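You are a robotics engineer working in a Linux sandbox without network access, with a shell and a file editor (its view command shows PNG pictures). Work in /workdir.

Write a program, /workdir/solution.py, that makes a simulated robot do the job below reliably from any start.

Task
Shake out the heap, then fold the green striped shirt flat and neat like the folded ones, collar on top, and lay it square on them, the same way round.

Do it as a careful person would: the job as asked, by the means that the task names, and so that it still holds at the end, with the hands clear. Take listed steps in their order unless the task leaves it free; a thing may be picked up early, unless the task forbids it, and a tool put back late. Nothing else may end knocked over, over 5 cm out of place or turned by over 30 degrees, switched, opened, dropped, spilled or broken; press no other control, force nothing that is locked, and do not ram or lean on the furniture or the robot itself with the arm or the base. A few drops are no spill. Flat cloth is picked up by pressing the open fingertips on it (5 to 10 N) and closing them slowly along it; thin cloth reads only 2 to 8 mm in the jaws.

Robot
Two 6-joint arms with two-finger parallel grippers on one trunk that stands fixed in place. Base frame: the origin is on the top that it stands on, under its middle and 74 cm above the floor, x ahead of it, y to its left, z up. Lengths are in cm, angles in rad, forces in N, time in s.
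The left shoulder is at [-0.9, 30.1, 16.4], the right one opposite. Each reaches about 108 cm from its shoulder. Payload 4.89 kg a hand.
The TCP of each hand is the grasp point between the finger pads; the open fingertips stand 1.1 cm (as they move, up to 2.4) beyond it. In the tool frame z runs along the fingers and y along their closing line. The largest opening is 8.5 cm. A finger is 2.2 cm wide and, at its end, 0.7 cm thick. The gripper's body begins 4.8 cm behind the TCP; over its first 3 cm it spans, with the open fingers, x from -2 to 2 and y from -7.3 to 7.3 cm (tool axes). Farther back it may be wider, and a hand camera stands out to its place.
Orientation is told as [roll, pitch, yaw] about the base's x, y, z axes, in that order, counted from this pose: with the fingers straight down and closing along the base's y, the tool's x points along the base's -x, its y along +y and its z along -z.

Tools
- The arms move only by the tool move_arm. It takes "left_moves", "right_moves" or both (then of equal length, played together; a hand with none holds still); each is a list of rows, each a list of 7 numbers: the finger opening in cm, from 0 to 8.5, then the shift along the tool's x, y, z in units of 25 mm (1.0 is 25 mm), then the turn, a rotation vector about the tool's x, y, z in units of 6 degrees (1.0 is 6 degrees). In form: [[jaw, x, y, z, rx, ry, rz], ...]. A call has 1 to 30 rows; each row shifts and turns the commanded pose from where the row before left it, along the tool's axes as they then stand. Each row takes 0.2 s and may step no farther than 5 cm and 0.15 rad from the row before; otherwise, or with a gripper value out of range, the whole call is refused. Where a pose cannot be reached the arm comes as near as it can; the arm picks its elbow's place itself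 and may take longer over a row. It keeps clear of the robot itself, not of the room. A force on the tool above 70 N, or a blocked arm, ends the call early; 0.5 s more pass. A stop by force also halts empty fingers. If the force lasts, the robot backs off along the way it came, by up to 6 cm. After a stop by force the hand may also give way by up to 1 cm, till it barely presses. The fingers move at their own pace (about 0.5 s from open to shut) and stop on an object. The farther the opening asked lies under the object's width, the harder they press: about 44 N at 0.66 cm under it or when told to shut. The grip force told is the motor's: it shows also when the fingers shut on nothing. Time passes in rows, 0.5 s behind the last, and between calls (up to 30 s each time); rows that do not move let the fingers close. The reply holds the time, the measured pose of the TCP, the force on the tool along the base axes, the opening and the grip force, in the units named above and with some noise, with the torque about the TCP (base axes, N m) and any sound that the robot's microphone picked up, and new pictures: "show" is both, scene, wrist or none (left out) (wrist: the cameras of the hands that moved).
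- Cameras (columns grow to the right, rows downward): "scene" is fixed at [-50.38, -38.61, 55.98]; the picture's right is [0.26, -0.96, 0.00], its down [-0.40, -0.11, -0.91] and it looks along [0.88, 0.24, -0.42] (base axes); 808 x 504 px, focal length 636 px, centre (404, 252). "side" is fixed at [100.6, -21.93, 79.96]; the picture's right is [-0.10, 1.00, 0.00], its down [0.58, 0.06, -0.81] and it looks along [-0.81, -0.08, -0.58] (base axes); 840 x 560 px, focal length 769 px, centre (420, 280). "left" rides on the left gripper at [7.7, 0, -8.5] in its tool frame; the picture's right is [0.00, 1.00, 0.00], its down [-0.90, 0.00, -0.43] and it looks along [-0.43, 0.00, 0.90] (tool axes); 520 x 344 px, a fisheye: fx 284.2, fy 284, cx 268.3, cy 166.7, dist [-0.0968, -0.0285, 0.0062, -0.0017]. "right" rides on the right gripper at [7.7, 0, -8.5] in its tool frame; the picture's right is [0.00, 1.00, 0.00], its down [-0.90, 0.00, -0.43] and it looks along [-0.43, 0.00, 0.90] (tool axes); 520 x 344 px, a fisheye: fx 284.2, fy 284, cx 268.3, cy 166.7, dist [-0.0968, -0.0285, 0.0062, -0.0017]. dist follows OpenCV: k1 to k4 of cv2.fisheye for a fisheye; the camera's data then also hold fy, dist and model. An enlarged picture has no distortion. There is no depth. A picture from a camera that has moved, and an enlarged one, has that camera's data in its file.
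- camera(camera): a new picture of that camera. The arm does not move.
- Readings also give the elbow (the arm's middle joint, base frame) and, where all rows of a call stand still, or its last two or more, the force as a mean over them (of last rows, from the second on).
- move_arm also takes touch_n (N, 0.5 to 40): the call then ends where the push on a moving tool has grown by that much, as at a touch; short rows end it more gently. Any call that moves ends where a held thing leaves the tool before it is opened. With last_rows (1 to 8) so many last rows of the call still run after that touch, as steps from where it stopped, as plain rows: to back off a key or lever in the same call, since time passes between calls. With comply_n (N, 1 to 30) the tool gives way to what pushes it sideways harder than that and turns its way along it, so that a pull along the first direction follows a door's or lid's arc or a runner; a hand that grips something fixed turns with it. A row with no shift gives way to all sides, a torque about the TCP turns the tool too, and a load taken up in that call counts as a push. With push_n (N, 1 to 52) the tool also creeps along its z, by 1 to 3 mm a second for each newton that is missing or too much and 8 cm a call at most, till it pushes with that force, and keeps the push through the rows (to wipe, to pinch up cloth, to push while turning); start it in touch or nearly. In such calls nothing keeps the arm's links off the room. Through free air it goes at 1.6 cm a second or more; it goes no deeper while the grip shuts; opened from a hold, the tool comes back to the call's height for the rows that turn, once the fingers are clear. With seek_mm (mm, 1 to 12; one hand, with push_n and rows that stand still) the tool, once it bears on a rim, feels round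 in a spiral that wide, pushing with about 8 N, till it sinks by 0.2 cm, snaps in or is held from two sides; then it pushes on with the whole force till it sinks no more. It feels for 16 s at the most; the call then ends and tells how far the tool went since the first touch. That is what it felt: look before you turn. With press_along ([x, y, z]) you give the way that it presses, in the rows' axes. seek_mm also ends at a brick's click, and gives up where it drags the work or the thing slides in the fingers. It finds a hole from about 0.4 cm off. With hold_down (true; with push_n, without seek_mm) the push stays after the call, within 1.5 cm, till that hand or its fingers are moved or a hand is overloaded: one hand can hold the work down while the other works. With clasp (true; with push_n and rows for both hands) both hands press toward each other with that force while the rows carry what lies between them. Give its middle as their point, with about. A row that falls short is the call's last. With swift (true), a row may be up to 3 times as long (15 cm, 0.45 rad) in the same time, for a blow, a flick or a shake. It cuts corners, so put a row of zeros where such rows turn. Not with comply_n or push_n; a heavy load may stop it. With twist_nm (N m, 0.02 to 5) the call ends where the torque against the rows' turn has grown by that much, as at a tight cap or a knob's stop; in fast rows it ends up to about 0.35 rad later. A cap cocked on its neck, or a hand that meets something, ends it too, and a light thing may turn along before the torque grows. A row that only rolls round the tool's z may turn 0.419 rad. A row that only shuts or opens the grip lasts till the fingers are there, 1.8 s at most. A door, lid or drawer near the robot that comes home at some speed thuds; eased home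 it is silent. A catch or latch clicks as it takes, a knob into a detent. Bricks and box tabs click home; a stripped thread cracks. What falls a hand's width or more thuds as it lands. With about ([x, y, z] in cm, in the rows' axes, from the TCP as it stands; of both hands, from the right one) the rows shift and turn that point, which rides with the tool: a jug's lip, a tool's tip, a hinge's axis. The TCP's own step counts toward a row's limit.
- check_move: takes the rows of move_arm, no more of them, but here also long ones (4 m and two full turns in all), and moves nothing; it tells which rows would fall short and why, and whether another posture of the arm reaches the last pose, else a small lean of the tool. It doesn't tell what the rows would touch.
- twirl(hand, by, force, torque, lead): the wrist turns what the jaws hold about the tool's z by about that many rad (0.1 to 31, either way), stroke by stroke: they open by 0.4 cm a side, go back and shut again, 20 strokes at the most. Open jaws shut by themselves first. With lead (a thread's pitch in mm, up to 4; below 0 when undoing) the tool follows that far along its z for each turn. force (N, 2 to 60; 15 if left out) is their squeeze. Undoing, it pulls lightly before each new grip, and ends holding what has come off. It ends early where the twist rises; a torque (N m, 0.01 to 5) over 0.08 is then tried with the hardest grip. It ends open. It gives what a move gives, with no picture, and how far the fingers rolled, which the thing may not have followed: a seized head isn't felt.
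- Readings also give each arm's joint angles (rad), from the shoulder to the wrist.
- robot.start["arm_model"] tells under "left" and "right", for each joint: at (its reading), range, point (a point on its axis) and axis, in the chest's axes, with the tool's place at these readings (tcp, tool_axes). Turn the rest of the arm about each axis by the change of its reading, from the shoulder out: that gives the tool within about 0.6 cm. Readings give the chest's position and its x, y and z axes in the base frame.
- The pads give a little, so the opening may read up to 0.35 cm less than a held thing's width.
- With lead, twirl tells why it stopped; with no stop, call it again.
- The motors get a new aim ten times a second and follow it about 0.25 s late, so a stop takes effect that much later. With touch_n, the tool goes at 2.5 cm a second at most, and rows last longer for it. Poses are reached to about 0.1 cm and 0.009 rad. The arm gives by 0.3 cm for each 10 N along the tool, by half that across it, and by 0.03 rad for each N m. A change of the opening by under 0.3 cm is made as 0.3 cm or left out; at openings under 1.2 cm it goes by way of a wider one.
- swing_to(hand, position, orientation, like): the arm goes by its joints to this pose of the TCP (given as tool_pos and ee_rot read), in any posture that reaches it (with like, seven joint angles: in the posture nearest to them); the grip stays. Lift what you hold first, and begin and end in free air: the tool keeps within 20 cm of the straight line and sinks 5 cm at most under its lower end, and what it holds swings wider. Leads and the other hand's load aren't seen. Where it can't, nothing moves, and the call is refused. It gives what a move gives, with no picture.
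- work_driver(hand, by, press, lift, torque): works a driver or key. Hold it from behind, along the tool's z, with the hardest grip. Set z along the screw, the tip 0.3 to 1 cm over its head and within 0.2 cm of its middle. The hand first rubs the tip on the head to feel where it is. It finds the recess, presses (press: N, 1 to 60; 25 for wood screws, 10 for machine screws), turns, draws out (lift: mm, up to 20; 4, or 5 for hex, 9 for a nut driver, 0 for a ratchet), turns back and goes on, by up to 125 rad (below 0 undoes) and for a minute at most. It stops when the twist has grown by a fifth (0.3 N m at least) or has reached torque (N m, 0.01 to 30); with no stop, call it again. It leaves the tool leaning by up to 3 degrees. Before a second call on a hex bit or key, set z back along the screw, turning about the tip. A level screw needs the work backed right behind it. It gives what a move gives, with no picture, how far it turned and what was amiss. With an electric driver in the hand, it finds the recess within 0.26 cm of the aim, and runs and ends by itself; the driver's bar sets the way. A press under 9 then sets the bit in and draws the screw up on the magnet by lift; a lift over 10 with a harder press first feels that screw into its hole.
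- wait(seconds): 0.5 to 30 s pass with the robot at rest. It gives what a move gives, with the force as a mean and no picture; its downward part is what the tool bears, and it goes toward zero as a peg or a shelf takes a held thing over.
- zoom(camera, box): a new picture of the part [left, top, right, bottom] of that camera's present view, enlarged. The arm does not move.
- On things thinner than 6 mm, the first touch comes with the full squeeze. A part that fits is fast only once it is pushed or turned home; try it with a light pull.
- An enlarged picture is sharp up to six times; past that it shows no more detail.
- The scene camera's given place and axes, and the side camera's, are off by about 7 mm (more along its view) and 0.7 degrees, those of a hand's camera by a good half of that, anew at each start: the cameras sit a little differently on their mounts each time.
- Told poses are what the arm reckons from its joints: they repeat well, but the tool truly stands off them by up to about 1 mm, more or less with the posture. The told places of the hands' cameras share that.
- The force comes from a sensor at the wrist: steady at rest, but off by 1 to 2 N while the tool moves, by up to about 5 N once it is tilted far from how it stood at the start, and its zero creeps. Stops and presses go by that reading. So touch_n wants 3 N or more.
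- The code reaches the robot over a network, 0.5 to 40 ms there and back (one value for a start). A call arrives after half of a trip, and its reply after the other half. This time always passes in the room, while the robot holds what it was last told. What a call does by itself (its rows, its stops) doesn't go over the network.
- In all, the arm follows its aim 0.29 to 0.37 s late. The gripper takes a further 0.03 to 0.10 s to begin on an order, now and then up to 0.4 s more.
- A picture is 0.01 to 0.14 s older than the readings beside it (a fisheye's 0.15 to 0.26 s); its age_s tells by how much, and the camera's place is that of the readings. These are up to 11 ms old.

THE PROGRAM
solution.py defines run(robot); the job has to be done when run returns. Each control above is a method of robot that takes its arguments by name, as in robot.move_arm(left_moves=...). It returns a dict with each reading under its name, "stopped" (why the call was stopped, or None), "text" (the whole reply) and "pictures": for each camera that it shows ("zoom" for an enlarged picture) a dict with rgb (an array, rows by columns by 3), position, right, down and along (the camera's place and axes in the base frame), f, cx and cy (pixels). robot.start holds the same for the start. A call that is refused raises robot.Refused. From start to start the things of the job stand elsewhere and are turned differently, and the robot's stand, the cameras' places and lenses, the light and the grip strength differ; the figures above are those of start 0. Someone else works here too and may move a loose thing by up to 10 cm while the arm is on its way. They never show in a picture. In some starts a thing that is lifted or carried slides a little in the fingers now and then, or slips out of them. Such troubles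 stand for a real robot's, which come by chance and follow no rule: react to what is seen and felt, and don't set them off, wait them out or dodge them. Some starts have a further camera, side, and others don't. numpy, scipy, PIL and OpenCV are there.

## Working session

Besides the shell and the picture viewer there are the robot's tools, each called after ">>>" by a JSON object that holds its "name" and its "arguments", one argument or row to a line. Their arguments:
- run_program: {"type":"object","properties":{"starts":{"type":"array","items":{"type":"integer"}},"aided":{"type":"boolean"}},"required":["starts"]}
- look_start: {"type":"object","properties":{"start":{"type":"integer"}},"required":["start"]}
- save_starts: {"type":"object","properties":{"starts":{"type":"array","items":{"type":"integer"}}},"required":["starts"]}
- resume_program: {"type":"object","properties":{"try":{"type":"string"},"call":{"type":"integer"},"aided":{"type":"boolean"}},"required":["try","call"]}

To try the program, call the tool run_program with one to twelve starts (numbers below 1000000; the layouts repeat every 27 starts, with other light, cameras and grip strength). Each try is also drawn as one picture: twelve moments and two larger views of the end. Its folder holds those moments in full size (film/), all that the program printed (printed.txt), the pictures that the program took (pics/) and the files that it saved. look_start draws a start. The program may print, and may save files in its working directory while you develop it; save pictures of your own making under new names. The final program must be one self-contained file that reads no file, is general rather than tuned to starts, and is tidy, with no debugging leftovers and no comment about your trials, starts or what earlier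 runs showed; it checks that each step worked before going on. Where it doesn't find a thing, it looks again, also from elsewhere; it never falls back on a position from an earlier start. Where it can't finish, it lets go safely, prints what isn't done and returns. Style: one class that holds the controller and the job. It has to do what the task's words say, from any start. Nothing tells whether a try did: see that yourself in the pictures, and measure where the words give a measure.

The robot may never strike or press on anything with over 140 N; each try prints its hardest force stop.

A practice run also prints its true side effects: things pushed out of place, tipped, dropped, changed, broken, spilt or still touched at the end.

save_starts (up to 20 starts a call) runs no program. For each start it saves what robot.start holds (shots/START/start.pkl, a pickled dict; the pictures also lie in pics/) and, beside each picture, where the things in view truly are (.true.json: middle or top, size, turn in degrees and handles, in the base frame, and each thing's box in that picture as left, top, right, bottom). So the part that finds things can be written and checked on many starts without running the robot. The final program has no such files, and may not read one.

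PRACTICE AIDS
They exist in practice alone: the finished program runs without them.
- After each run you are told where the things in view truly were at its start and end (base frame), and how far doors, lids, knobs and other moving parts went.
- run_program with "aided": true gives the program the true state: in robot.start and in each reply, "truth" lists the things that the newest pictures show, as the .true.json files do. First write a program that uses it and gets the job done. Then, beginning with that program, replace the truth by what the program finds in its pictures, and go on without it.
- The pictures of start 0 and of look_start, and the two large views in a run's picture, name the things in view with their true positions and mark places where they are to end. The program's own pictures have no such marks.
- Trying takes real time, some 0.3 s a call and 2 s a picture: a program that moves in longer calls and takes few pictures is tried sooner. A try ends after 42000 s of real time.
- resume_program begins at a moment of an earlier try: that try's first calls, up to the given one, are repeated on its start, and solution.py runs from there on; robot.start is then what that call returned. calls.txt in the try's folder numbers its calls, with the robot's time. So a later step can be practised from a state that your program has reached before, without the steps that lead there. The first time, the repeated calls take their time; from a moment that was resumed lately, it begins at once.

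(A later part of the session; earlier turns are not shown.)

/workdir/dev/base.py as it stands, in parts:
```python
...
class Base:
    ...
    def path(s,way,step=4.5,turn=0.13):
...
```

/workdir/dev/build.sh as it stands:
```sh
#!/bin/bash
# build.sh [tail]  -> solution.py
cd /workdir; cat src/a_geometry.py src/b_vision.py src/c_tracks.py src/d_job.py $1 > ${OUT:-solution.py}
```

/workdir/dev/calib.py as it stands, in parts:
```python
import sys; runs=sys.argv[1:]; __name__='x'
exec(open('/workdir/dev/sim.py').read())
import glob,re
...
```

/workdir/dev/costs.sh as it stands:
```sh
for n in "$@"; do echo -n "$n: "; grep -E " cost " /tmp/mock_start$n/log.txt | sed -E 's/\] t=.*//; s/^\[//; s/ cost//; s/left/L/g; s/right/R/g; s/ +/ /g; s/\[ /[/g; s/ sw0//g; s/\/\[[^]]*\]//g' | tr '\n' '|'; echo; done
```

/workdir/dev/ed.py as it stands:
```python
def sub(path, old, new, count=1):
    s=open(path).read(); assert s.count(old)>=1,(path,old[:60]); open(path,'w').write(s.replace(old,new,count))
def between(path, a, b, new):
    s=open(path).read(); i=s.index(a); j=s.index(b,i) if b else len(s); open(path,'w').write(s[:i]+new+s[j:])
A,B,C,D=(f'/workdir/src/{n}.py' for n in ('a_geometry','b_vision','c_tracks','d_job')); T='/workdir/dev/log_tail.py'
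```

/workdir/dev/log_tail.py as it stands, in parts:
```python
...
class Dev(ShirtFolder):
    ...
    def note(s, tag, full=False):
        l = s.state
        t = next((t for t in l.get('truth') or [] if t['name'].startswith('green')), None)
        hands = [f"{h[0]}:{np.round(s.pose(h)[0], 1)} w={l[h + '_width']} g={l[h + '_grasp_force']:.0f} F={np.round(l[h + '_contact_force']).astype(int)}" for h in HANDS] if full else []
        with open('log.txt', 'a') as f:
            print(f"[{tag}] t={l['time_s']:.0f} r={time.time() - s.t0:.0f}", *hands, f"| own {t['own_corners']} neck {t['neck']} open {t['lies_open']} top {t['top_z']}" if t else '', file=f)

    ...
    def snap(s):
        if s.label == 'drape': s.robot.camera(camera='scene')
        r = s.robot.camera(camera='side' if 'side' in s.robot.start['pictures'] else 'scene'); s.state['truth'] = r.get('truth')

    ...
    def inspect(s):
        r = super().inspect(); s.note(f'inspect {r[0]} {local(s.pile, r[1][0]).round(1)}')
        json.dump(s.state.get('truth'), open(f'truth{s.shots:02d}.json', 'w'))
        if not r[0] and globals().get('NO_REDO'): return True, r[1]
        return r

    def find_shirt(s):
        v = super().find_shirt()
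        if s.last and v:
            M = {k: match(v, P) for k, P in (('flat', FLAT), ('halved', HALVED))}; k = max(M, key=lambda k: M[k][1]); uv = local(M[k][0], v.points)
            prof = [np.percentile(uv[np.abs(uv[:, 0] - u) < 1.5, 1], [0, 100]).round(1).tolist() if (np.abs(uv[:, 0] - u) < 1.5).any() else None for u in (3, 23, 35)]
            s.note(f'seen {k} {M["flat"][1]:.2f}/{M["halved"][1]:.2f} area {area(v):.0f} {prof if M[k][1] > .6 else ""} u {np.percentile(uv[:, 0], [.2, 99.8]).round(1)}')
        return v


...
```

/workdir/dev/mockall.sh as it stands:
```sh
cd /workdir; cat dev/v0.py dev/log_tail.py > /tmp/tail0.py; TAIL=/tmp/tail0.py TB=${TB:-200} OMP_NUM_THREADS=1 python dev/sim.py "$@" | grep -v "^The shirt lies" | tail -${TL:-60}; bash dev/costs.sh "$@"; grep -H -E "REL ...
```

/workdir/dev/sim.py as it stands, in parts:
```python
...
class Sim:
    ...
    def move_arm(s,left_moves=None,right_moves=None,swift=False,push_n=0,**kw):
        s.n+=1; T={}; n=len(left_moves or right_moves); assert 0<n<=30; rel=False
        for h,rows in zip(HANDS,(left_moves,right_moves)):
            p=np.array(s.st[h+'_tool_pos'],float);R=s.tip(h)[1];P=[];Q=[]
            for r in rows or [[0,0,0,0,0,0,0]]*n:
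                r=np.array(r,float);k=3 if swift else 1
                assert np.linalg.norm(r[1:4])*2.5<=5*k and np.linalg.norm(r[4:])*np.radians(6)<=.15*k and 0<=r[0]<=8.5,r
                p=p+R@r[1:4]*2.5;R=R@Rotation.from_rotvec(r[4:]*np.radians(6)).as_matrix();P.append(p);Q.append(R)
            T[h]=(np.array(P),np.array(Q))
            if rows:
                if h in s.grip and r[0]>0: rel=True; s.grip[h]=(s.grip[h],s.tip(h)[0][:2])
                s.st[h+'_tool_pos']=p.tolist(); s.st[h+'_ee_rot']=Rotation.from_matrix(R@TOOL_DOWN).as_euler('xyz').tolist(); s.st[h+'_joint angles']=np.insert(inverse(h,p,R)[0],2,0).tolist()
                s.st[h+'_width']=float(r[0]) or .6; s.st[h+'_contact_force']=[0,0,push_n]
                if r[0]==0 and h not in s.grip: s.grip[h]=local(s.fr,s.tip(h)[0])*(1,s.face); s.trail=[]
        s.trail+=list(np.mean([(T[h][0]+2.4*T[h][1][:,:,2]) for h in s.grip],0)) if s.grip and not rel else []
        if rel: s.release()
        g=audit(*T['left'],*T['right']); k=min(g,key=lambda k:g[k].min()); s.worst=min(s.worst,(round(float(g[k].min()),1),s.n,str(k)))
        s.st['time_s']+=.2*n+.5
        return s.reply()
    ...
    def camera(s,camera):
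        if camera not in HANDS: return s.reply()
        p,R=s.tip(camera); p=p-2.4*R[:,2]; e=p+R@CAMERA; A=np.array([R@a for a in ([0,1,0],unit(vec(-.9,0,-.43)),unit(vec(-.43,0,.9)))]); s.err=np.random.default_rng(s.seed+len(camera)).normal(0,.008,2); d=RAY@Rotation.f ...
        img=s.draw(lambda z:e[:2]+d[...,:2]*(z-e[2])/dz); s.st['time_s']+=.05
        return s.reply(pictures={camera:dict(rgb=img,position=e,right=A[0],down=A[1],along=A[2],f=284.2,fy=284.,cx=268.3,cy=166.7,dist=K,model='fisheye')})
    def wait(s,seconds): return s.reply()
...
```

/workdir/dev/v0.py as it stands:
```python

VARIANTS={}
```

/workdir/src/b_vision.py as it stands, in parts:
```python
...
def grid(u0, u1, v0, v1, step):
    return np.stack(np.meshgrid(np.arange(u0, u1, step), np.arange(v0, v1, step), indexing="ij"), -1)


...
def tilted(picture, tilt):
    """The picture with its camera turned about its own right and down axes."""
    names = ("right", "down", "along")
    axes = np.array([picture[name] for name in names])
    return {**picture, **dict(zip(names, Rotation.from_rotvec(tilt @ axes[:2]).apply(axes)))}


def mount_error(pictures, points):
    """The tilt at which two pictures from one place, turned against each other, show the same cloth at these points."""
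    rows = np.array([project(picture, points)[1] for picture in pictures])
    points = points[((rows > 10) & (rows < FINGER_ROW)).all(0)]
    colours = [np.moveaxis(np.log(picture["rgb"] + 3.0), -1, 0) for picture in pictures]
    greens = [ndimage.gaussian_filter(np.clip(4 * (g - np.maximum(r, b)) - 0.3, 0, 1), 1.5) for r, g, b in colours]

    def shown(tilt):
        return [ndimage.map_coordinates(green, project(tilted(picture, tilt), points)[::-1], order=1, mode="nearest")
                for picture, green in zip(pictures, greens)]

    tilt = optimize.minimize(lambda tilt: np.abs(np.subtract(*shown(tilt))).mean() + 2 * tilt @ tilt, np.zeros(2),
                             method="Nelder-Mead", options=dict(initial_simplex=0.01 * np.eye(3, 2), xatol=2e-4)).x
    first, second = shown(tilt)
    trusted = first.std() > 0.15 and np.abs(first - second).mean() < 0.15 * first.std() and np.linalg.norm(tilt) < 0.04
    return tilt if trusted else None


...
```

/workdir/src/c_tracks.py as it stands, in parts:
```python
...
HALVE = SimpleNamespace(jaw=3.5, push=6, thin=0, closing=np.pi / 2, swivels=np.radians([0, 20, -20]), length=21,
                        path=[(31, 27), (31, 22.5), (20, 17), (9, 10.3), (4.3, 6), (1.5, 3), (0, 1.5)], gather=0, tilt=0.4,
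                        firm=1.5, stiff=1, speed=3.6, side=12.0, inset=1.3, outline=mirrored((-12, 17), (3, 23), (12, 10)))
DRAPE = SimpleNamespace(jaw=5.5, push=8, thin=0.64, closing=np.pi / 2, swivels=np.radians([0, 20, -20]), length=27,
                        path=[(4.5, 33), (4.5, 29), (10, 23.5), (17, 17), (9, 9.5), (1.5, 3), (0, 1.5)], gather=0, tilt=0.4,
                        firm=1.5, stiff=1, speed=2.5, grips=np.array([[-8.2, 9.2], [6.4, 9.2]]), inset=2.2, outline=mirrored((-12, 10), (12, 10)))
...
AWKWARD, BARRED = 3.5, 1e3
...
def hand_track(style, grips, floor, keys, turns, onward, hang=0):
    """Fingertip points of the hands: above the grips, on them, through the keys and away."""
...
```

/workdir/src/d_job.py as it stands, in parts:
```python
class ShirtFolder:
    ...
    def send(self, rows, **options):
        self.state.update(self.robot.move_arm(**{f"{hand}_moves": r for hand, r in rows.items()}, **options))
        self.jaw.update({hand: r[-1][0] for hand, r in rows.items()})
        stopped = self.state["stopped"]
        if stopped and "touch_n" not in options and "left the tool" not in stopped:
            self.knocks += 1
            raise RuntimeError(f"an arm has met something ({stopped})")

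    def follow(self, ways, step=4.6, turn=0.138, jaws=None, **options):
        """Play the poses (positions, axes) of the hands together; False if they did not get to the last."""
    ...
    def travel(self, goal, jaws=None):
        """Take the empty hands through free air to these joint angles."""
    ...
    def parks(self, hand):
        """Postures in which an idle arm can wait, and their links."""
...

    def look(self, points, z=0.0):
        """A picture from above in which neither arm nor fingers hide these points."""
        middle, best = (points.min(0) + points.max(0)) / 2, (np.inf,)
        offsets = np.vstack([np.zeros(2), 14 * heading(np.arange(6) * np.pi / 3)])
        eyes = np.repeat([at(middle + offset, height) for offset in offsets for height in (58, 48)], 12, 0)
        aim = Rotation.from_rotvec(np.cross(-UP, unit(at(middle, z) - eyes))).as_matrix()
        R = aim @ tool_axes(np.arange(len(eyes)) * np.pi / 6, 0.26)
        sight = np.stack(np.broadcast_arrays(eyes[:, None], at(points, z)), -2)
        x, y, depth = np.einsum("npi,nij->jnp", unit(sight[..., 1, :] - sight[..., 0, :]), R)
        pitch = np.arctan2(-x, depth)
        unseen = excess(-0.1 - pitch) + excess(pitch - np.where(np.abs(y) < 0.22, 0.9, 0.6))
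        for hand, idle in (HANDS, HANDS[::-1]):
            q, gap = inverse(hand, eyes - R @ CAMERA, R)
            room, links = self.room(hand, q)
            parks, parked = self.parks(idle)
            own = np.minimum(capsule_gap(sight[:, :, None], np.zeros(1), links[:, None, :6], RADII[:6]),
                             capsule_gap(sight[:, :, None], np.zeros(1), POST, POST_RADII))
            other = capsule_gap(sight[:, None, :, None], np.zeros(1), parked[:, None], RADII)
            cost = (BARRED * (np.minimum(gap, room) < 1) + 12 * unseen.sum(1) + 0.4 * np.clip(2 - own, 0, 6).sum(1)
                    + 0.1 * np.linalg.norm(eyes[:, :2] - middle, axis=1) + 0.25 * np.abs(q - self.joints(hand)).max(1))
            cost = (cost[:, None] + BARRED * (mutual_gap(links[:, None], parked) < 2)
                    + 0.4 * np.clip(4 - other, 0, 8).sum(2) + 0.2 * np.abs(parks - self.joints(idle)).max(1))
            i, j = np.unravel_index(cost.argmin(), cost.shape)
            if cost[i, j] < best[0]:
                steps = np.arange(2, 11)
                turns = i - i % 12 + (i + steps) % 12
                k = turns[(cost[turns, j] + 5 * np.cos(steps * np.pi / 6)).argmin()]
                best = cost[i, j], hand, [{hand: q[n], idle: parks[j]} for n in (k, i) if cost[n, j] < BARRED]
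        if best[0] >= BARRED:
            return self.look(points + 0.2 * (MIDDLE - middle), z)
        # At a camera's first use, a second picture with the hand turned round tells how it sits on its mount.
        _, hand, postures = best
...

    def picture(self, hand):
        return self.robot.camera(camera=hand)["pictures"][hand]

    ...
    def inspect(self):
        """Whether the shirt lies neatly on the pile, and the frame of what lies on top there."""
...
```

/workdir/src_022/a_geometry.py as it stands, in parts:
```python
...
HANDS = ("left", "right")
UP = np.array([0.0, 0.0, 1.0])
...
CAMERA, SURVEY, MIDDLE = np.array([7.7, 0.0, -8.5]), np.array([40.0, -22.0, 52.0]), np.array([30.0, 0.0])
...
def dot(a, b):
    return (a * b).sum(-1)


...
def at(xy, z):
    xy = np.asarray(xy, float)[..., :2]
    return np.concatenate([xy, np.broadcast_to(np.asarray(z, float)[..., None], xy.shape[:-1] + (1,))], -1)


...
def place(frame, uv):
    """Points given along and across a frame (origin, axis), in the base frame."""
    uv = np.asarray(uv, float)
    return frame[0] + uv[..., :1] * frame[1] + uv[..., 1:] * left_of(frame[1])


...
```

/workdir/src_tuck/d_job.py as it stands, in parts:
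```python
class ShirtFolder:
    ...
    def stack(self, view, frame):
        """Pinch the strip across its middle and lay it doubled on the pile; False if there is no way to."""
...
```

```bash
cd /workdir; cat > /tmp/e.py <<'EOF'
exec(open('dev/ed.py').read())
sub('/workdir/dev/sim.py',"float(r[0]) or .6","float(r[0]) or .7")
sub(B,'''    trusted = first.std() > 0.15 and np.abs(first - second).mean() < 0.15 * first.std() and np.linalg.norm(tilt) < 0.04
''','''    trusted = first.sum() > 250 and np.abs(first - second).sum() < 0.15 * first.sum() and np.linalg.norm(tilt) < 0.04
''')
sub(B,"np.abs(np.subtract(*shown(tilt))).mean() + 2 * tilt @ tilt","np.abs(np.subtract(*shown(tilt))).sum() + 1e4 * tilt @ tilt")
EOF
python /tmp/e.py; rm -rf /tmp/mock_start*; time timeout 560 bash dev/mockall.sh $(seq 0 26); grep -H tilt /tmp/mock_start*/log.txt | cut -c16-80 | sed 's/log.txt//; s/\] t=.*//' | paste - - - 
```

```text
0 t=133 cpu=19  drag [6. 9.] | half+ [37 44] -180 | flat+ [41 44] 150 | halved+ [35 41] 90 | pack [ 0.2 -0.5] face 1 side -1
1 t=118 cpu=23  half+ [ 28 -11] -135 | flat+ [ 29 -13] -150 | halved+ [ 29 -13] -150 | pack [-0.1 -0.7] face 1 side -1
2 t=134 cpu=22  drag [15. 12.] | half- [34 11] 150 | flat+ [38 14] 60 | halved+ [41  8] -45 | pack [0.3 0.5] face 1 side 1
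3 t=115 cpu=18  half+ [ 28 -11] -135 | flat+ [ 35 -10] -150 | halved+ [ 35 -10] -150 | pack [0.2 0.5] face 1 side 1
4 t=118 cpu=17  half+ [ 31 -11] -135 | flat+ [ 32 -10] -135 | halved+ [ 32 -10] -135 | pack [0.2 0.5] face 1 side 1
5 t=123 cpu=28  drag [9. 3.] | half+ [ 25 -13] 165 | flat+ [ 26 -16] -105 | halved+ [ 32 -13] 180 | pack [-0.1  0.5] face 1 side 1
6 t=113 cpu=20  half+ [29 -8] -105 | flat+ [ 35 -10] -90 | halved+ [ 35 -16] 165 | pack [ 0.2 -0.5] face 1 side -1
7 t=137 cpu=22  drag [0. 9.] | half+ [40 41] 165 | flat+ [53 35] 150 | halved+ [41 35] 90 | pack [ 0.2 -0.5] face 1 side -1
8 t=125 cpu=18  half+ [ 28 -11] -135 | flat+ [ 32 -10] -135 | halved+ [ 35 -13] -135 | pack [0.2 0.4] face 1 side 1
9 t=118 cpu=17  half+ [ 28 -11] -135 | flat+ [ 35 -13] 150 | halved+ [ 41 -13] -165 | pack [0.2 0.5] face 1 side 1
10 t=125 cpu=18  half+ [ 31 -20] -135 | flat+ [ 41 -28] -120 | halved+ [ 41 -22] -105 | pack [0.2 0.5] face 1 side 1
11 t=114 cpu=22  half+ [28 -4] 165 | flat+ [ 29 -10] 105 | halved+ [32 -4] 150 | pack [0.2 0.5] face 1 side 1
12 t=132 cpu=23 (-0.5, 37, "('left', 'fing', 'plate')") drag [6. 6.] | half+ [ 25 -13] -180 | flat+ [ 26 -15] -90 | halved+ [ 23 -18] -75 | pack [0.2 0.5] face 1 side 1
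13 t=131 cpu=24  drag [12.  9.] | half- [34 14] 150 | flat+ [35 17] 30 | halved+ [41 11] -45 | pack [0.2 0.4] face 1 side 1
14 t=115 cpu=19  half+ [ 34 -16] -150 | flat+ [ 41 -19] -150 | halved+ [ 44 -22] -105 | pack [ 0.2 -0.5] face 1 side -1
15 t=112 cpu=19  half+ [ 37 -25] -150 | flat+ [ 50 -31] -135 | halved+ [ 50 -27] -90 | pack [0.2 0.5] face 1 side 1
16 t=120 cpu=17  half+ [ 37 -12] 135 | flat+ [ 47 -22] -135 | halved+ [ 44 -22] -105 | pack [0.2 0.5] face 1 side 1
17 t=143 cpu=23  drag [24. 18.] | half- [34 14] 150 | flat+ [35 17] 75 | halved+ [38 11] -60 | pack [0.3 0.5] face 1 side 1
18 t=124 cpu=26  half+ [ 28 -11] -135 | flat+ [ 29 -10] -150 | halved+ [ 26 -10] -165 | pack [0.2 0.5] face 1 side 1
19 t=133 cpu=25  drag [15.  6.] | half+ [ 28 -13] -180 | flat+ [ 29 -19] -90 | halved+ [ 29 -16] -165 | pack [0.2 0.5] face 1 side 1
20 t=129 cpu=23  half+ [ 28 -14] -135 | flat+ [ 29 -10] -150 | halved+ [35 -4] -165 | pack [0.2 0.5] face 1 side 1
21 t=116 cpu=22  half+ [ 22 -13] 165 | flat+ [ 29 -19] -90 | halved+ [ 26 -13] -165 | pack [-0.1  0.5] face 1 side 1
22 t=119 cpu=16  half+ [ 31 -11] -135 | flat+ [ 32 -10] -135 | halved+ [ 35 -13] -135 | pack [0.2 0.6] face 1 side 1
23 t=128 cpu=22  half+ [31 -7] 180 | flat+ [ 32 -18] -90 | halved+ [ 29 -22] -75 | pack [-0.1  0.5] face 1 side 1
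24 t=132 cpu=22  drag [9. 3.] | half+ [ 22 -17] -135 | flat+ [ 29 -15] -90 | halved+ [ 26 -13] -45 | pack [0.6 0.1] face 1 side 1
25 t=126 cpu=18  half+ [31 -9] 135 | flat+ [ 45 -19] 180 | halved+ [ 44 -21] -105 | pack [0.1 0.5] face 1 side 1
26 t=124 cpu=21  half+ [22 -4] 165 | flat+ [ 35 -13] -90 | halved+ [ 29 -13] -75 | pack [0.5 0.5] face 1 side 1
0: drag 0.0 L [0 0]|shake 10.1 L sw45 [11 -11] R sw-45 [21 21]|spread 4.4 R [0 0] L [0 0]|halve 3.5 R [0 0] L [0 0]|drape 1.1 R [15 0] L [0 0]|
1: shake 1.0 L [15 0] R [0 0]|spread 2.4 R [0 0] L [0 0]|halve 1.4 R [0 0] L [0 0]|drape 6.3 R sw-20 [14 5] L [0 0]|
2: drag 0.0 R [0 0]|shake 3.4 L [-15 0] R [-15 0]|spread 1.6 R [0 0] L [0 0]|halve 1.1 L [-15 0] R [0 0]|drape 1.8 L [15 0] R [0 0]|
3: shake 1.0 L [15 0] R [0 0]|spread 1.3 R [0 0] L [0 0]|halve 0.4 R [0 0] L [0 0]|drape 2.8 L [15 0] R [0 0]|
4: shake 0.8 R [15 0] L [0 0]|spread 1.2 R [0 0] L [0 0]|halve 0.6 R [0 0] L [0 0]|drape 2.5 L [15 0] R [0 0]|
5: drag 0.0 L [0 0]|shake 1.9 L [15 0] R [0 0]|spread 4.8 R [0 0] L [0 0]|halve 2.1 R [0 0] L [0 0]|drape 4.6 R [30 0] L [0 0]|
6: shake 2.4 L [15 0] R [0 0]|spread 1.3 R [0 0] L [15 0]|halve 2.2 R [0 0] L [0 0]|drape 3.9 R [15 0] L [0 0]|
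7: drag 0.2 L [0 0]|shake 8.6 L [30 0] R [30 0]|spread 1.6 R [0 0] L [0 0]|halve 1.5 R [0 0] L [0 0]|drape 1.0 R [15 0] L [0 0]|
8: shake 1.0 L [15 0] R [0 0]|spread 1.2 R [0 0] L [0 0]|halve 1.4 R [0 0] L [0 0]|drape 2.5 L [15 0] R [0 0]|
9: shake 1.0 L [15 0] R [0 0]|spread 0.7 R [0 0] L [0 0]|halve 0.6 R [0 0] L [0 0]|drape 4.0 L [15 0] R [0 0]|
10: shake 1.5 L [15 0] R [0 0]|spread 1.6 R [0 0] L [0 0]|halve 0.4 R [0 0] L [0 0]|drape 0.9 L [15 0] R [0 0]|
11: shake 2.1 L [0 0] R [-15 0]|spread 1.5 R [0 0] L [0 0]|halve 4.0 L [0 0] R [0 0]|drape 3.5 R [15 0] L [0 0]|
12: drag 0.0 L [0 0]|shake 3.1 L [15 0] R [0 0]|spread 4.2 R [0 0] L [0 0]|halve 5.7 R [0 0] L [0 0]|drape 2.9 L [15 0] R [0 0]|
13: drag 0.0 R [0 0]|shake 3.4 L [-15 0] R [-15 0]|spread 1.3 R [0 0] L [0 0]|halve 1.1 L [-15 0] R [0 0]|drape 1.9 L [15 0] R [0 0]|
14: shake 0.9 L [15 0] R [0 0]|spread 1.1 R [0 0] L [0 0]|halve 0.4 R [0 0] L [0 0]|drape 4.4 L [15 0] R [0 0]|
15: shake 1.2 L [15 0] R [0 0]|spread 0.9 R [0 0] L [0 0]|halve 0.5 R [0 0] L [0 0]|drape 1.4 L [15 0] R [0 0]|
16: shake 1.5 L [15 0] R [0 0]|spread 1.4 R [0 0] L [0 0]|halve 0.3 R [0 0] L [0 0]|drape 1.0 L [15 0] R [0 0]|
17: drag 0.0 R [0 0]|shake 3.8 L [-15 0] R [-15 0]|spread 1.7 R [0 0] L [0 0]|halve 1.6 L [-15 0] R [0 0]|drape 1.6 L [15 0] R [0 0]|
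18: shake 5.6 L sw90 [0 15] R [0 0]|spread 1.8 R [0 0] L [0 0]|halve 2.4 R [0 0] L [0 0]|drape 9.8 R [30 0] L [0 0]|
19: drag 0.3 L [0 0]|shake 2.6 L [15 0] R [0 0]|spread 2.7 R [0 0] L [0 0]|halve 3.5 R [0 0] L [0 0]|drape 5.9 R [30 0] L [0 0]|
20: shake 2.9 L [0 0] R [-15 0]|spread 1.8 R [0 0] L [0 0]|halve 1.0 R [0 0] L [0 0]|drape 10.0 R [30 0] L [0 0]|
21: shake 1.7 L [15 0] R [0 0]|spread 3.2 R [-15 0] L [0 0]|halve 3.5 R [0 0] L [0 0]|drape 3.9 R [15 0] L [0 0]|
22: shake 0.9 R [15 0] L [0 0]|spread 1.2 R [0 0] L [0 0]|halve 1.4 R [0 0] L [0 0]|drape 1.7 L [15 0] R [0 0]|
23: shake 2.0 L [15 0] R [0 0]|spread 1.5 R [0 0] L [0 0]|halve 3.4 R [0 0] L [0 0]|drape 3.1 L [15 0] R [0 0]|
24: drag 0.0 L [0 0]|shake 2.9 L [15 0] R [0 0]|spread 4.7 L [-15 0] R [0 0]|halve 4.7 R [0 0] L [0 0]|drape 2.9 L [15 0] R [0 0]|
25: shake 1.1 R [15 0] L [0 0]|spread 1.3 R [-15 0] L [0 0]|halve 0.3 R [0 0] L [0 0]|drape 1.3 L [15 0] R [0 0]|
26: shake 2.7 L [15 0] R [15 0]|spread 1.2 R [-15 0] L [0 0]|halve 2.5 R [0 0] L [0 0]|drape 3.7 L [15 0] R [0 0]|
0/:[tilt right None [ -6.4 -10.6]	0/:[tilt left [-5.2 -1.4] [-5.2 -1.4]	0/:[tilt right [ -6.3 -10.6] [ -6.4 -10.6]
1/:[tilt right [ 8.4 14.3] [ 8.4 14.2]	1/:[tilt left None [ -6.4 -10.6]	1/:[tilt left [ -6.4 -10.6] [ -6.4 -10.6]
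10/:[tilt right [-11.5  -7.5] [-11.4  -7.5]	10/:[tilt left [ 5.6 -7.9] [ 5.6 -7.8]	11/:[tilt right [-4.7  5. ] [-4.8  5. ]
11/:[tilt left [-11.5  -7.5] [-11.4  -7.5]	12/:[tilt right None [8.8 2.7]	12/:[tilt right [8.9 2.6] [8.8 2.7]
13/:[tilt left [8.8 2.7] [8.8 2.7]	13/:[tilt right [-3.5 -9. ] [-3.5 -9. ]	14/:[tilt right [-3.1  7.9] [-3.  8.]
14/:[tilt left [-3.5 -9. ] [-3.5 -9. ]	15/:[tilt right [-3.   9.8] [-2.9  9.6]	15/:[tilt left [-3.  8.] [-3.  8.]
16/:[tilt right [ 2.8 12.1] [ 2.9 12.1]	16/:[tilt left [-2.9  9.6] [-2.9  9.6]	17/:[tilt left [ 2.9 12.1] [ 2.9 12.1]
17/:[tilt right None [-11.2  -9.6]	17/:[tilt right [-11.1  -9.6] [-11.2  -9.6]	18/:[tilt left [-11.2  -9.6] [-11.2  -9.6]
18/:[tilt right [4.4 1.8] [4.4 1.7]	19/:[tilt right [10.7  2.8] [10.8  2.7]	19/:[tilt left [4.4 1.8] [4.4 1.7]
2/:[tilt left [ 8.7 14.4] [ 8.4 14.2]	2/:[tilt right None [0.  2.4]	2/:[tilt right [0.  2.4] [0.  2.4]
20/:[tilt left [10.8  2.8] [10.8  2.7]	20/:[tilt right [ 2.8 -0.1] [ 2.8 -0. ]	21/:[tilt right [-15.4 -24.2] [-15.4 -24.2]
21/:[tilt left [2.9 0.1] [ 2.8 -0. ]	22/:[tilt right [10.   6.2] [10.   6.2]	22/:[tilt left [-15.4 -24.1] [-15.4 -24.2]
23/:[tilt right [-9.6  1. ] [-9.7  1.1]	23/:[tilt left [9.9 6.1] [10.   6.2]	24/:[tilt right [-3.4  0.2] [-3.1  0.4]
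24/:[tilt left None [-9.7  1.1]	24/:[tilt left None [-9.7  1.1]	25/:[tilt right [12.6  6. ] [12.6  5.9]
25/:[tilt left [-3.   0.4] [-3.1  0.4]	26/:[tilt right [-3.2  2.1] [-3.2  2.1]	26/:[tilt left None [12.6  5.9]
26/:[tilt left [12.6  6. ] [12.6  5.9]	3/:[tilt right [-14.  -10.6] [-13.9 -10.7]	3/:[tilt left [0.  2.4] [0.  2.4]
4/:[tilt right [-6.5  2. ] [-6.4  1.9]	4/:[tilt left [-13.9 -10.7] [-13.9 -10.7]	5/:[tilt right [-8.8 -5.8] [-8.8 -5.8]
5/:[tilt left [-6.4  2. ] [-6.4  1.9]	6/:[tilt right [ 0.3 10.8] [ 0.3 10.9]	6/:[tilt left [-8.8 -5.8] [-8.8 -5.8]
7/:[tilt left [ 0.2 10.9] [ 0.3 10.9]	7/:[tilt right [-0.1  8.4] [-0.1  8.4]	8/:[tilt right None [ 14.6 -24.6]
8/:[tilt right [ 14.6 -24.6] [ 14.6 -24.6]	8/:[tilt left [-0.2  8.3] [-0.1  8.4]	9/:[tilt right [ 5.7 -7.8] [ 5.6 -7.8]
9/:[tilt left [ 14.6 -24.6] [ 14.6 -24.6]		
real	4m45.854s
user	9m12.766s
sys	0m5.790s
```

```bash
cd /workdir; cat > /tmp/q.py <<'EOF'
import sys; __name__='x'
exec(open('/workdir/dev/sim.py').read())
import glob
for n in (0,1,12,17,2,24,26,8):
    for f in sorted(glob.glob(f'/tmp/mock_start{n}/[0-9][0-9]_*.pkl')):
        p=pickle.load(open(f,'rb'))
        if p['raw']:
            a,b=p['raw']; same=np.linalg.norm(np.subtract(a['position'],b['position']))<1
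            print(n,os.path.basename(f),same,'turn %.0f'%np.degrees(np.arccos(np.clip(np.dot(a['right'],b['right']),-1,1))), np.round(b['position']), mount_error(p['raw'],at(p['spot']+grid(-26,26,-26,26,.4),p['z']).reshape(-1,3)) if same else '')
EOF
python /tmp/q.py
```

```text
0 01_survey.pkl False turn 30 [ 27. -16.  58.] 
0 02_drag.pkl True turn 180 [19. -7. 58.] [-0.00520053 -0.00139629]
0 07_drape.pkl True turn 180 [40. 13. 58.] [-0.00634138 -0.01056906]
1 01_survey.pkl True turn 180 [ 38. -15.  58.] [0.00842534 0.01431844]
1 05_pile.pkl False turn 150 [13. 21. 48.] 
1 06_drape.pkl True turn 60 [14. 21. 48.] [-0.00643939 -0.01056591]
12 01_survey.pkl False turn 30 [ 22. -22.  58.] 
12 02_drag.pkl True turn 60 [ 29. -16.  48.] [0.00890387 0.00262496]
17 01_survey.pkl True turn 120 [11. 15. 58.] [0.00285982 0.01205519]
17 02_drag.pkl False turn 30 [35. 33. 48.] 
17 06_pile.pkl True turn 90 [ 25. -18.  48.] [-0.01114906 -0.00963655]
2 01_survey.pkl True turn 60 [22. 20. 58.] [0.00869622 0.01435918]
2 06_pile.pkl False turn 150 [ 23. -21.  48.] 
2 07_drape.pkl True turn 120 [ 22. -19.  58.] [3.31781982e-06 2.36556804e-03]
24 01_survey.pkl True turn 60 [ 25. -23.  58.] [-0.0034114   0.00022854]
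24 06_pile.pkl False turn 150 [22. 21. 58.] 
24 07_drape.pkl True turn 0 [22. 21. 58.] None
26 01_survey.pkl True turn 120 [ 28. -11.  58.] [-0.00321863  0.00210255]
26 04_halve.pkl False turn 30 [ 30. -12.  48.] 
26 05_pile.pkl True turn 90 [30. 25. 58.] [0.01261252 0.00598025]
8 01_survey.pkl True turn 150 [ 38. -12.  58.] None
8 02_shake.pkl True turn 180 [ 29. -10.  58.] [ 0.01459623 -0.0246335 ]
8 03_spread.pkl True turn 150 [33. -9. 58.] [-0.00016602  0.00834254]
```

```bash
cd /workdir; cat > /tmp/e.py <<'EOF'
exec(open('dev/ed.py').read())
sub(D,'''    def look(self, points, z=0.0):
        """A picture from above in which neither arm nor fingers hide these points."""
''','''    def viewpoint(self, points, z):
        """The hand and the posture for a view of these points that neither arm nor fingers hide.

        For a camera whose mount is not measured yet, a posture with the hand turned round comes first.
        """
''')
sub(D,'''        sight = np.stack(np.broadcast_arrays(eyes''','''        index, steps = np.arange(len(eyes))[:, None], np.arange(2, 11)
        turns = index - index % 12 + (index + steps) % 12
        sight = np.stack(np.broadcast_arrays(eyes''')
between(D,"            i, j = np.unravel_index(cost.argmin(), cost.shape)\n            if cost[i, j] < best","    def picture(",'''            second = cost[turns] + 5 * (1 + np.cos(steps * np.pi / 6))[:, None]
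            total = cost + 0.3 * np.minimum(second.min(1), 30) * (self.tilt[hand] is None)
            i, j = np.unravel_index(total.argmin(), total.shape)
            if total[i, j] < best[0]:
                views = [turns[i, second[i, :, j].argmin()], i] if self.tilt[hand] is None else [i]
                best = total[i, j], hand, [{hand: q[n], idle: parks[j]} for n in views if cost[n, j] < BARRED]
        return best[1:] if best[0] < BARRED else self.viewpoint(points + 0.2 * (MIDDLE - middle), z)

    def look(self, points, z=0.0):
        """A picture of these points from above, corrected for the way its camera sits on the mount."""
        (hand, postures), pictures = self.viewpoint(points, z), []
        for posture in postures:
            self.travel(posture, dict.fromkeys(HANDS, 8.5))
            pictures.append(self.picture(hand))
        if len(pictures) == 2:
            self.tilt[hand] = mount_error(pictures, at(points.mean(0) + grid(-26, 26, -26, 26, 0.4), z).reshape(-1, 3))
        return pictures[-1] if self.tilt[hand] is None else tilted(pictures[-1], self.tilt[hand])

''')
sub(T,'''        if not r[0] and globals().get('NO_REDO'): return True, r[1]
''','''        if not r[0] and globals().get('NO_REDO'): return True, r[1]
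        if r[0] and getattr(DRAPE, 'pat', 0):
            DRAPE.pat -= 1; s.pat(r[1]); return s.inspect()
        if r[0] and getattr(DRAPE, 'redo', 0):
            DRAPE.redo -= 1; return False, r[1]
''')
sub(T,'''    def find_shirt(s):''','''    def pat(s, frame):
        for side in (1, -1):
            plan = s.plan(hand_track(HALVE, place(frame, [(-6, 7.3 * side), (6, 7.3 * side)]), 7.5, [at(place(frame, [(-6, 7.3 * side), (6, 7.3 * side)]), 14.0)], [0.0], np.zeros(2)))
            if not plan: s.note('no pat'); continue
            s.travel({h: w.q[0] for h, w in plan.ways.items()}, dict.fromkeys(HANDS, 0.5))
            s.follow({h: ([w.p[1] + 2.5 * UP, w.p[1]], [w.R[1]] * 2) for h, w in plan.ways.items()}, step=[4, 1.2])
            s.send({h: [[0.5, 0, 0, 0, 0, 0, 0]] * 6 for h in HANDS}, push_n=10); s.snap(); s.note('patting', True)
            s.follow({h: ([w.p[0]], [w.R[0]]) for h, w in plan.ways.items()}); s.snap(); s.note('patted', True)

    def find_shirt(s):''')
EOF
python /tmp/e.py; rm -rf /tmp/mock_start*; time timeout 560 bash dev/mockall.sh 0 1 12 17 2 24 26 8 7 20; grep -H tilt /tmp/mock_start*/log.txt | cut -c16-80 | sed 's/log.txt//; s/\] t=.*//' | paste - - - 
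```

```text
0 t=119 cpu=19  drag [6. 9.] | half+ [37 44] -180 | flat+ [53 38] 135 | halved+ [35 41] 90 | pack [ 0.1 -0.5] face 1 side -1
1 t=119 cpu=23  half+ [ 28 -11] -135 | flat+ [ 29 -13] -150 | halved+ [ 29 -13] -150 | pack [ 0.4 -0.6] face 1 side -1
12 t=135 cpu=22 (-0.5, 36, "('left', 'fing', 'plate')") drag [6. 6.] | half+ [ 25 -13] -180 | flat+ [ 26 -15] -90 | halved+ [ 23 -18] -75 | pack [0.2 0.5] face 1 side 1
17 t=142 cpu=21  drag [24. 18.] | half- [28 15] 120 | flat+ [38 20] 75 | halved+ [38 11] -45 | pack [0.1 0.5] face 1 side 1
2 t=133 cpu=22  drag [15. 12.] | half- [34 11] 150 | flat+ [38 14] 60 | halved+ [41  8] -45 | pack [0.1 0.5] face 1 side 1
24 t=135 cpu=22  drag [9. 3.] | half+ [ 22 -17] -135 | flat+ [ 29 -15] -90 | halved+ [ 26 -13] -45 | pack [0.3 0.5] face 1 side 1
26 t=117 cpu=17  half+ [29 -8] -105 | flat+ [ 35 -13] -90 | halved+ [ 29 -13] -75 | pack [-0.1  0.5] face 1 side 1
8 t=122 cpu=15  half+ [ 28 -11] -135 | flat+ [ 32 -10] -135 | halved+ [ 35 -13] -135 | pack [0.2 0.4] face 1 side 1
7 t=126 cpu=20  drag [0. 9.] | half+ [40 41] 165 | flat+ [53 35] 150 | halved+ [41 35] 90 | pack [ 0.2 -0.5] face 1 side -1
20 t=114 cpu=21  half+ [ 28 -14] -135 | flat+ [ 29 -10] -150 | halved+ [35 -4] -165 | pack [0.2 0.5] face 1 side 1
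0: drag 0.0 L [0 0]|shake 10.1 L sw45 [11 -11] R sw-45 [21 21]|spread 1.8 R [0 0] L [0 0]|halve 3.3 R [0 0] L [0 0]|drape 1.1 R [15 0] L [0 0]|
1: shake 1.0 L [15 0] R [0 0]|spread 2.4 R [0 0] L [0 0]|halve 1.4 R [0 0] L [0 0]|drape 6.3 R sw-20 [14 5] L [0 0]|
12: drag 0.0 L [0 0]|shake 3.1 L [15 0] R [0 0]|spread 4.2 R [0 0] L [0 0]|halve 5.7 R [0 0] L [0 0]|drape 2.9 L [15 0] R [0 0]|
17: drag 0.0 R [0 0]|shake 3.5 L [-15 0] R [-15 0]|spread 1.8 R [0 0] L [0 0]|halve 1.4 L [-15 0] R [0 0]|drape 1.8 L [15 0] R [0 0]|
2: drag 0.0 R [0 0]|shake 3.5 L [-15 0] R [-15 0]|spread 1.6 R [0 0] L [0 0]|halve 1.1 L [-15 0] R [0 0]|drape 1.7 L [15 0] R [0 0]|
24: drag 0.0 L [0 0]|shake 2.8 L [15 0] R [0 0]|spread 4.7 L [-15 0] R [0 0]|halve 4.7 R [0 0] L [0 0]|drape 2.7 L [15 0] R [0 0]|
26: shake 3.3 L [15 0] R [15 0]|spread 1.4 R [0 0] L [15 0]|halve 2.6 R [0 0] L [0 0]|drape 3.7 L [15 0] R [0 0]|
8: shake 1.3 R [15 0] L [0 0]|spread 1.2 R [0 0] L [0 0]|halve 1.3 R [0 0] L [0 0]|drape 2.4 L [15 0] R [0 0]|
7: drag 0.2 L [0 0]|shake 8.6 L [30 0] R [30 0]|spread 1.6 R [0 0] L [0 0]|halve 1.5 R [0 0] L [0 0]|drape 1.0 R [15 0] L [0 0]|
20: shake 2.9 L [0 0] R [-15 0]|spread 1.8 R [0 0] L [0 0]|halve 1.1 R [0 0] L [0 0]|drape 10.0 R [30 0] L [0 0]|
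0/:[tilt left [-5.3 -1.5] [-5.2 -1.4]	1/:[tilt right [ 8.4 14.3] [ 8.4 14.2]	1/:[tilt left [ -6.3 -10.6] [ -6.4 -10.6]
12/:[tilt right [8.8 2.7] [8.8 2.7]	17/:[tilt left [ 2.9 12.1] [ 2.9 12.1]	2/:[tilt left [ 8.4 14.2] [ 8.4 14.2]
20/:[tilt left [10.8  2.8] [10.8  2.7]	24/:[tilt right [-3.3  0.7] [-3.1  0.4]	26/:[tilt left [12.6  5.9] [12.6  5.9]
7/:[tilt left [ 0.2 10.9] [ 0.3 10.9]	8/:[tilt right [ 14.5 -24.6] [ 14.6 -24.6]	8/:[tilt left [-0.1  8.4] [-0.1  8.4]
real	1m42.500s
user	3m18.625s
sys	0m2.310s
```

```bash
cd /workdir; cat > dev/v11.py <<'EOF'


ROUNDS=9
VARIANTS={28:{'DRAPE.pat':1,'DRAPE.redo':1}, 74:{'DRAPE.pat':1}}
EOF
cat dev/v11.py dev/log_tail.py > /tmp/tail.py; dev/build.sh /tmp/tail.py; TAIL=/tmp/tail.py TB=600 OMP_NUM_THREADS=1 timeout 300 python dev/sim.py 28 74 | cut -c1-400; grep -E "pat|inspect" /tmp/mock_start74/log.txt | cut -c1-150
```

```text
The shirt lies folded on the pile.
Not done:
the shirt is not neat on the pile
28 t=248 cpu=41  half- [ 28 -11] -135 | flat+ [ 35 -13] -30 | halved+ [ 44 -19] -30 | pack [0.1 0.5] face 1 side 1 | pack [15.4 37.2] face -1 side 1 | pack [13.7 34. ] face 1 side -1 | pack [13.1 40.6] face 1 side -1 | pack [13.7 33.9] face 1 side -1 | pack [13.7 34.1] face -1 side 1
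74 t=125 cpu=19  half+ [ 28 -14] -135 | flat+ [ 29 -10] -150 | halved+ [32 -4] -135 | pack [-0.1  0.5] face 1 side 1
[inspect True [0.6 0.5]] t=124 r=19 
[no pat] t=124 r=19 
[no pat] t=124 r=19 
[inspect True [0.6 0.5]] t=125 r=20 
```

```bash
cd /workdir; sed -i 's/(-6, 7.3 \* side), (6, 7.3 \* side)/(-8.2, 7.3 * side), (6.6, 7.3 * side)/g' dev/log_tail.py; cat dev/v11.py dev/log_tail.py > /tmp/tail.py; dev/build.sh /tmp/tail.py; TAIL=/tmp/tail.py TB=600 OMP_NUM_THREADS=1 timeout 300 python dev/sim.py 28 74 | cut -c1-200; grep -E "pat|inspect" /tmp/mock_start74/log.txt /tmp/mock_start28/log.txt | cut -c1-170
```

```text
The shirt lies folded on the pile.
Not done:
the shirt is not neat on the pile
28 t=263 cpu=41  half- [ 28 -11] -135 | flat+ [ 35 -13] -30 | halved+ [ 44 -19] -30 | pack [0.1 0.5] face 1 side 1 | pack [15.4 37.2] face -1 side 1 | pack [13.7 34. ] face 1 side -1 | pack [13.1 40.6
74 t=125 cpu=19  half+ [ 28 -14] -135 | flat+ [ 29 -10] -150 | halved+ [32 -4] -135 | pack [-0.1  0.5] face 1 side 1
/tmp/mock_start74/log.txt:[inspect True [0.6 0.5]] t=124 r=19 
/tmp/mock_start74/log.txt:[no pat] t=124 r=19 
/tmp/mock_start74/log.txt:[no pat] t=124 r=19 
/tmp/mock_start74/log.txt:[inspect True [0.6 0.5]] t=125 r=19 
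/tmp/mock_start28/log.txt:[inspect True [0.8 0.5]] t=120 r=15 
/tmp/mock_start28/log.txt:[patting] t=128 r=15 l:[25.3 20.1  9.6] w=0.5 g=0 F=[ 0  0 10] r:[13.2  9.6  9.9] w=0.5 g=0 F=[ 0  0 10] 
/tmp/mock_start28/log.txt:[patted] t=129 r=15 l:[25.3 20.1 19.6] w=0.5 g=0 F=[0 0 0] r:[13.2  9.6 19.9] w=0.5 g=0 F=[0 0 0] 
/tmp/mock_start28/log.txt:[patting] t=140 r=16 l:[ 2.8 19.9  9.6] w=0.5 g=0 F=[ 0  0 10] r:[16.  30.8  9.6] w=0.5 g=0 F=[ 0  0 10] 
/tmp/mock_start28/log.txt:[patted] t=141 r=16 l:[ 2.8 19.9 19.6] w=0.5 g=0 F=[0 0 0] r:[16.  30.8 19.6] w=0.5 g=0 F=[0 0 0] 
/tmp/mock_start28/log.txt:[inspect True [0.8 0.5]] t=145 r=16 
```

```bash
cd /workdir; sed -i "s/74:{'DRAPE.pat':1}/44:{'DRAPE.pat':1}/" dev/v11.py; cat dev/v11.py dev/log_tail.py > /tmp/tail.py; dev/build.sh /tmp/tail.py; python -c "import ast;ast.parse(open('solution.py').read())"
```

```text
(no output)
```

>>> {"name": "run_program", "arguments": {
  "starts": [28,38,40,44,61,74],
  "aided": true
}}

```text
start 28: the program ran to its end; ended at 16 s after 8 calls; force stops 0; side effects: none; picture: runs/023_start28/film.png
truly, at the start (base frame, cm): green striped shirt middle [38.2, -15.6, 3.2], its own corners (two of the hem, then the upper outer ends) [[43.4, -9.5, 0.1], [38.9, -15.3, 0.1], [27.6, -12.3, 0.1], [47.6, -16.9, 0.1]], the middle of its top edge [30.8, -20.1, 0.5], 21% lying open
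truly, at the end (base frame, cm): green striped shirt middle [38.2, -15.6, 3.2], its own corners (two of the hem, then the upper outer ends) [[43.4, -9.5, 0.1], [38.9, -15.3, 0.1], [27.6, -12.3, 0.1], [47.6, -16.9, 0.1]], the middle of its top edge [30.8, -20.1, 0.5], 21% lying open
lution.py", line 888, in find_shirt
    picture = self.look(outline)
  File "solution.py", line 1223, in look
    if old[hand] is None: s.note(f"tilt {hand} {None if s.tilt[hand] is None else (1000 * s.tilt[hand]).round(1)} {(1000 * getattr(s.robot, 'err', vec(0))).round(1)}")
                                                                                                                    ~~~~~^~~~~~~~~~~~~~~~~~~~~~~~~~~~~~~~~
TypeError: unsupported operand type(s) for *: 'int' and 'function'

start 38: the program ran to its end; ended at 21 s after 10 calls; force stops 0; side effects: none; picture: runs/023_start38/film.png
truly, at the start (base frame, cm): green striped shirt middle [26.9, -17.9, 3.2], its own corners (two of the hem, then the upper outer ends) [[34.9, -17.4, 0.1], [27.6, -18.2, 0.1], [21.9, -8.1, 0.1], [32.5, -25.6, 0.1]], the middle of its top edge [18.5, -15.8, 0.5], 20% lying open; folded striped shirt middle [29.9, 28.1, 3.9], turned 86.0 degrees; folded striped shirt middle [30.5, 28.6, 1.8], turned 84.0 degrees
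truly, at the end (base frame, cm): green striped shirt middle [26.9, -17.9, 3.2], its own corners (two of the hem, then the upper outer ends) [[34.9, -17.4, 0.1], [27.6, -18.2, 0.1], [21.9, -8.1, 0.1], [32.5, -25.6, 0.1]], the middle of its top edge [18.5, -15.8, 0.5], 20% lying open
lution.py", line 888, in find_shirt
    picture = self.look(outline)
  File "solution.py", line 1223, in look
    if old[hand] is None: s.note(f"tilt {hand} {None if s.tilt[hand] is None else (1000 * s.tilt[hand]).round(1)} {(1000 * getattr(s.robot, 'err', vec(0))).round(1)}")
                                                                                                                    ~~~~~^~~~~~~~~~~~~~~~~~~~~~~~~~~~~~~~~
TypeError: unsupported operand type(s) for *: 'int' and 'function'

start 40: the program ran to its end; ended at 12 s after 8 calls; force stops 0; side effects: none; picture: runs/023_start40/film.png
truly, at the start (base frame, cm): green striped shirt middle [20.8, 19.4, 3.2], its own corners (two of the hem, then the upper outer ends) [[12.9, 17.9, 0.1], [20.1, 19.6, 0.1], [27.0, 10.2, 0.1], [14.3, 26.3, 0.1]], the middle of its top edge [29.4, 18.2, 0.5], 20% lying open; folded striped shirt middle [22.0, -19.0, 3.9], turned -95.0 degrees; shirt board middle [22.2, -19.5, 2.3], turned -97.0 degrees; folded striped shirt middle [21.4, -19.5, 1.8], turned -98.0 degrees
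truly, at the end (base frame, cm): green striped shirt middle [20.8, 19.4, 3.2], its own corners (two of the hem, then the upper outer ends) [[12.9, 17.9, 0.1], [20.1, 19.6, 0.1], [27.0, 10.2, 0.1], [14.3, 26.3, 0.1]], the middle of its top edge [29.4, 18.2, 0.5], 20% lying open
lution.py", line 888, in find_shirt
    picture = self.look(outline)
  File "solution.py", line 1223, in look
    if old[hand] is None: s.note(f"tilt {hand} {None if s.tilt[hand] is None else (1000 * s.tilt[hand]).round(1)} {(1000 * getattr(s.robot, 'err', vec(0))).round(1)}")
                                                                                                                    ~~~~~^~~~~~~~~~~~~~~~~~~~~~~~~~~~~~~~~
TypeError: unsupported operand type(s) for *: 'int' and 'function'

start 44: the program ran to its end; ended at 11 s after 8 calls; force stops 0; side effects: none; picture: runs/023_start44/film.png
truly, at the start (base frame, cm): green striped shirt middle [11.7, 16.4, 3.2], its own corners (two of the hem, then the upper outer ends) [[3.8, 14.9, 0.1], [11.0, 16.6, 0.1], [17.8, 7.1, 0.1], [5.2, 23.3, 0.1]], the middle of its top edge [20.3, 15.2, 0.5], 20% lying open; folded striped shirt middle [24.2, -19.7, 3.9], turned -111.0 degrees
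truly, at the end (base frame, cm): green striped shirt middle [11.7, 16.4, 3.2], its own corners (two of the hem, then the upper outer ends) [[3.8, 14.9, 0.1], [11.0, 16.6, 0.1], [17.8, 7.1, 0.1], [5.2, 23.3, 0.1]], the middle of its top edge [20.3, 15.2, 0.5], 20% lying open
lution.py", line 888, in find_shirt
    picture = self.look(outline)
  File "solution.py", line 1223, in look
    if old[hand] is None: s.note(f"tilt {hand} {None if s.tilt[hand] is None else (1000 * s.tilt[hand]).round(1)} {(1000 * getattr(s.robot, 'err', vec(0))).round(1)}")
                                                                                                                    ~~~~~^~~~~~~~~~~~~~~~~~~~~~~~~~~~~~~~~
TypeError: unsupported operand type(s) for *: 'int' and 'function'

start 61: the program ran to its end; ended at 19 s after 9 calls; force stops 0; side effects: none; picture: runs/023_start61/film.png
truly, at the start (base frame, cm): green striped shirt middle [16.0, -13.5, 3.2], its own corners (two of the hem, then the upper outer ends) [[21.0, -19.7, 0.1], [16.1, -14.3, 0.1], [21.0, -3.7, 0.1], [13.0, -22.6, 0.1]], the middle of its top edge [12.8, -5.4, 0.5], 21% lying open; folded striped shirt middle [44.5, 9.6, 3.9], turned 69.0 degrees; folded striped shirt middle [45.3, 9.9, 1.8], turned 67.0 degrees; shirt board middle [44.5, 10.1, 2.3], turned 68.0 degrees
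truly, at the end (base frame, cm): green striped shirt middle [16.0, -13.5, 3.2], its own corners (two of the hem, then the upper outer ends) [[21.0, -19.7, 0.1], [16.1, -14.3, 0.1], [21.0, -3.7, 0.1], [13.0, -22.6, 0.1]], the middle of its top edge [12.8, -5.4, 0.5], 21% lying open; folded striped shirt middle [44.5, 9.6, 3.9], turned 69.0 degrees; folded striped shirt middle [45.3, 9.9, 1.8], turned 67.0 degrees
lution.py", line 888, in find_shirt
    picture = self.look(outline)
  File "solution.py", line 1223, in look
    if old[hand] is None: s.note(f"tilt {hand} {None if s.tilt[hand] is None else (1000 * s.tilt[hand]).round(1)} {(1000 * getattr(s.robot, 'err', vec(0))).round(1)}")
                                                                                                                    ~~~~~^~~~~~~~~~~~~~~~~~~~~~~~~~~~~~~~~
TypeError: unsupported operand type(s) for *: 'int' and 'function'

start 74: the program ran to its end; ended at 16 s after 8 calls; force stops 0; side effects: none; picture: runs/023_start74/film.png
truly, at the start (base frame, cm): green striped shirt middle [26.6, -2.2, 3.2], its own corners (two of the hem, then the upper outer ends) [[31.2, 4.3, 0.1], [27.2, -1.9, 0.1], [15.7, 0.1, 0.1], [36.0, -2.7, 0.1]], the middle of its top edge [19.6, -7.4, 0.5], 21% lying open
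truly, at the end (base frame, cm): green striped shirt middle [26.6, -2.2, 3.2], its own corners (two of the hem, then the upper outer ends) [[31.2, 4.3, 0.1], [27.2, -1.9, 0.1], [15.7, 0.1, 0.1], [36.0, -2.7, 0.1]], the middle of its top edge [19.6, -7.4, 0.5], 21% lying open
6, PILE_TOP)
                    ~~~~~~~~~^^^^^^^^^^^^^^^^^^^^^^^^^^
  File "solution.py", line 1223, in look
    if old[hand] is None: s.note(f"tilt {hand} {None if s.tilt[hand] is None else (1000 * s.tilt[hand]).round(1)} {(1000 * getattr(s.robot, 'err', vec(0))).round(1)}")
                                                                                                                    ~~~~~^~~~~~~~~~~~~~~~~~~~~~~~~~~~~~~~~
TypeError: unsupported operand type(s) for *: 'int' and 'function'
```

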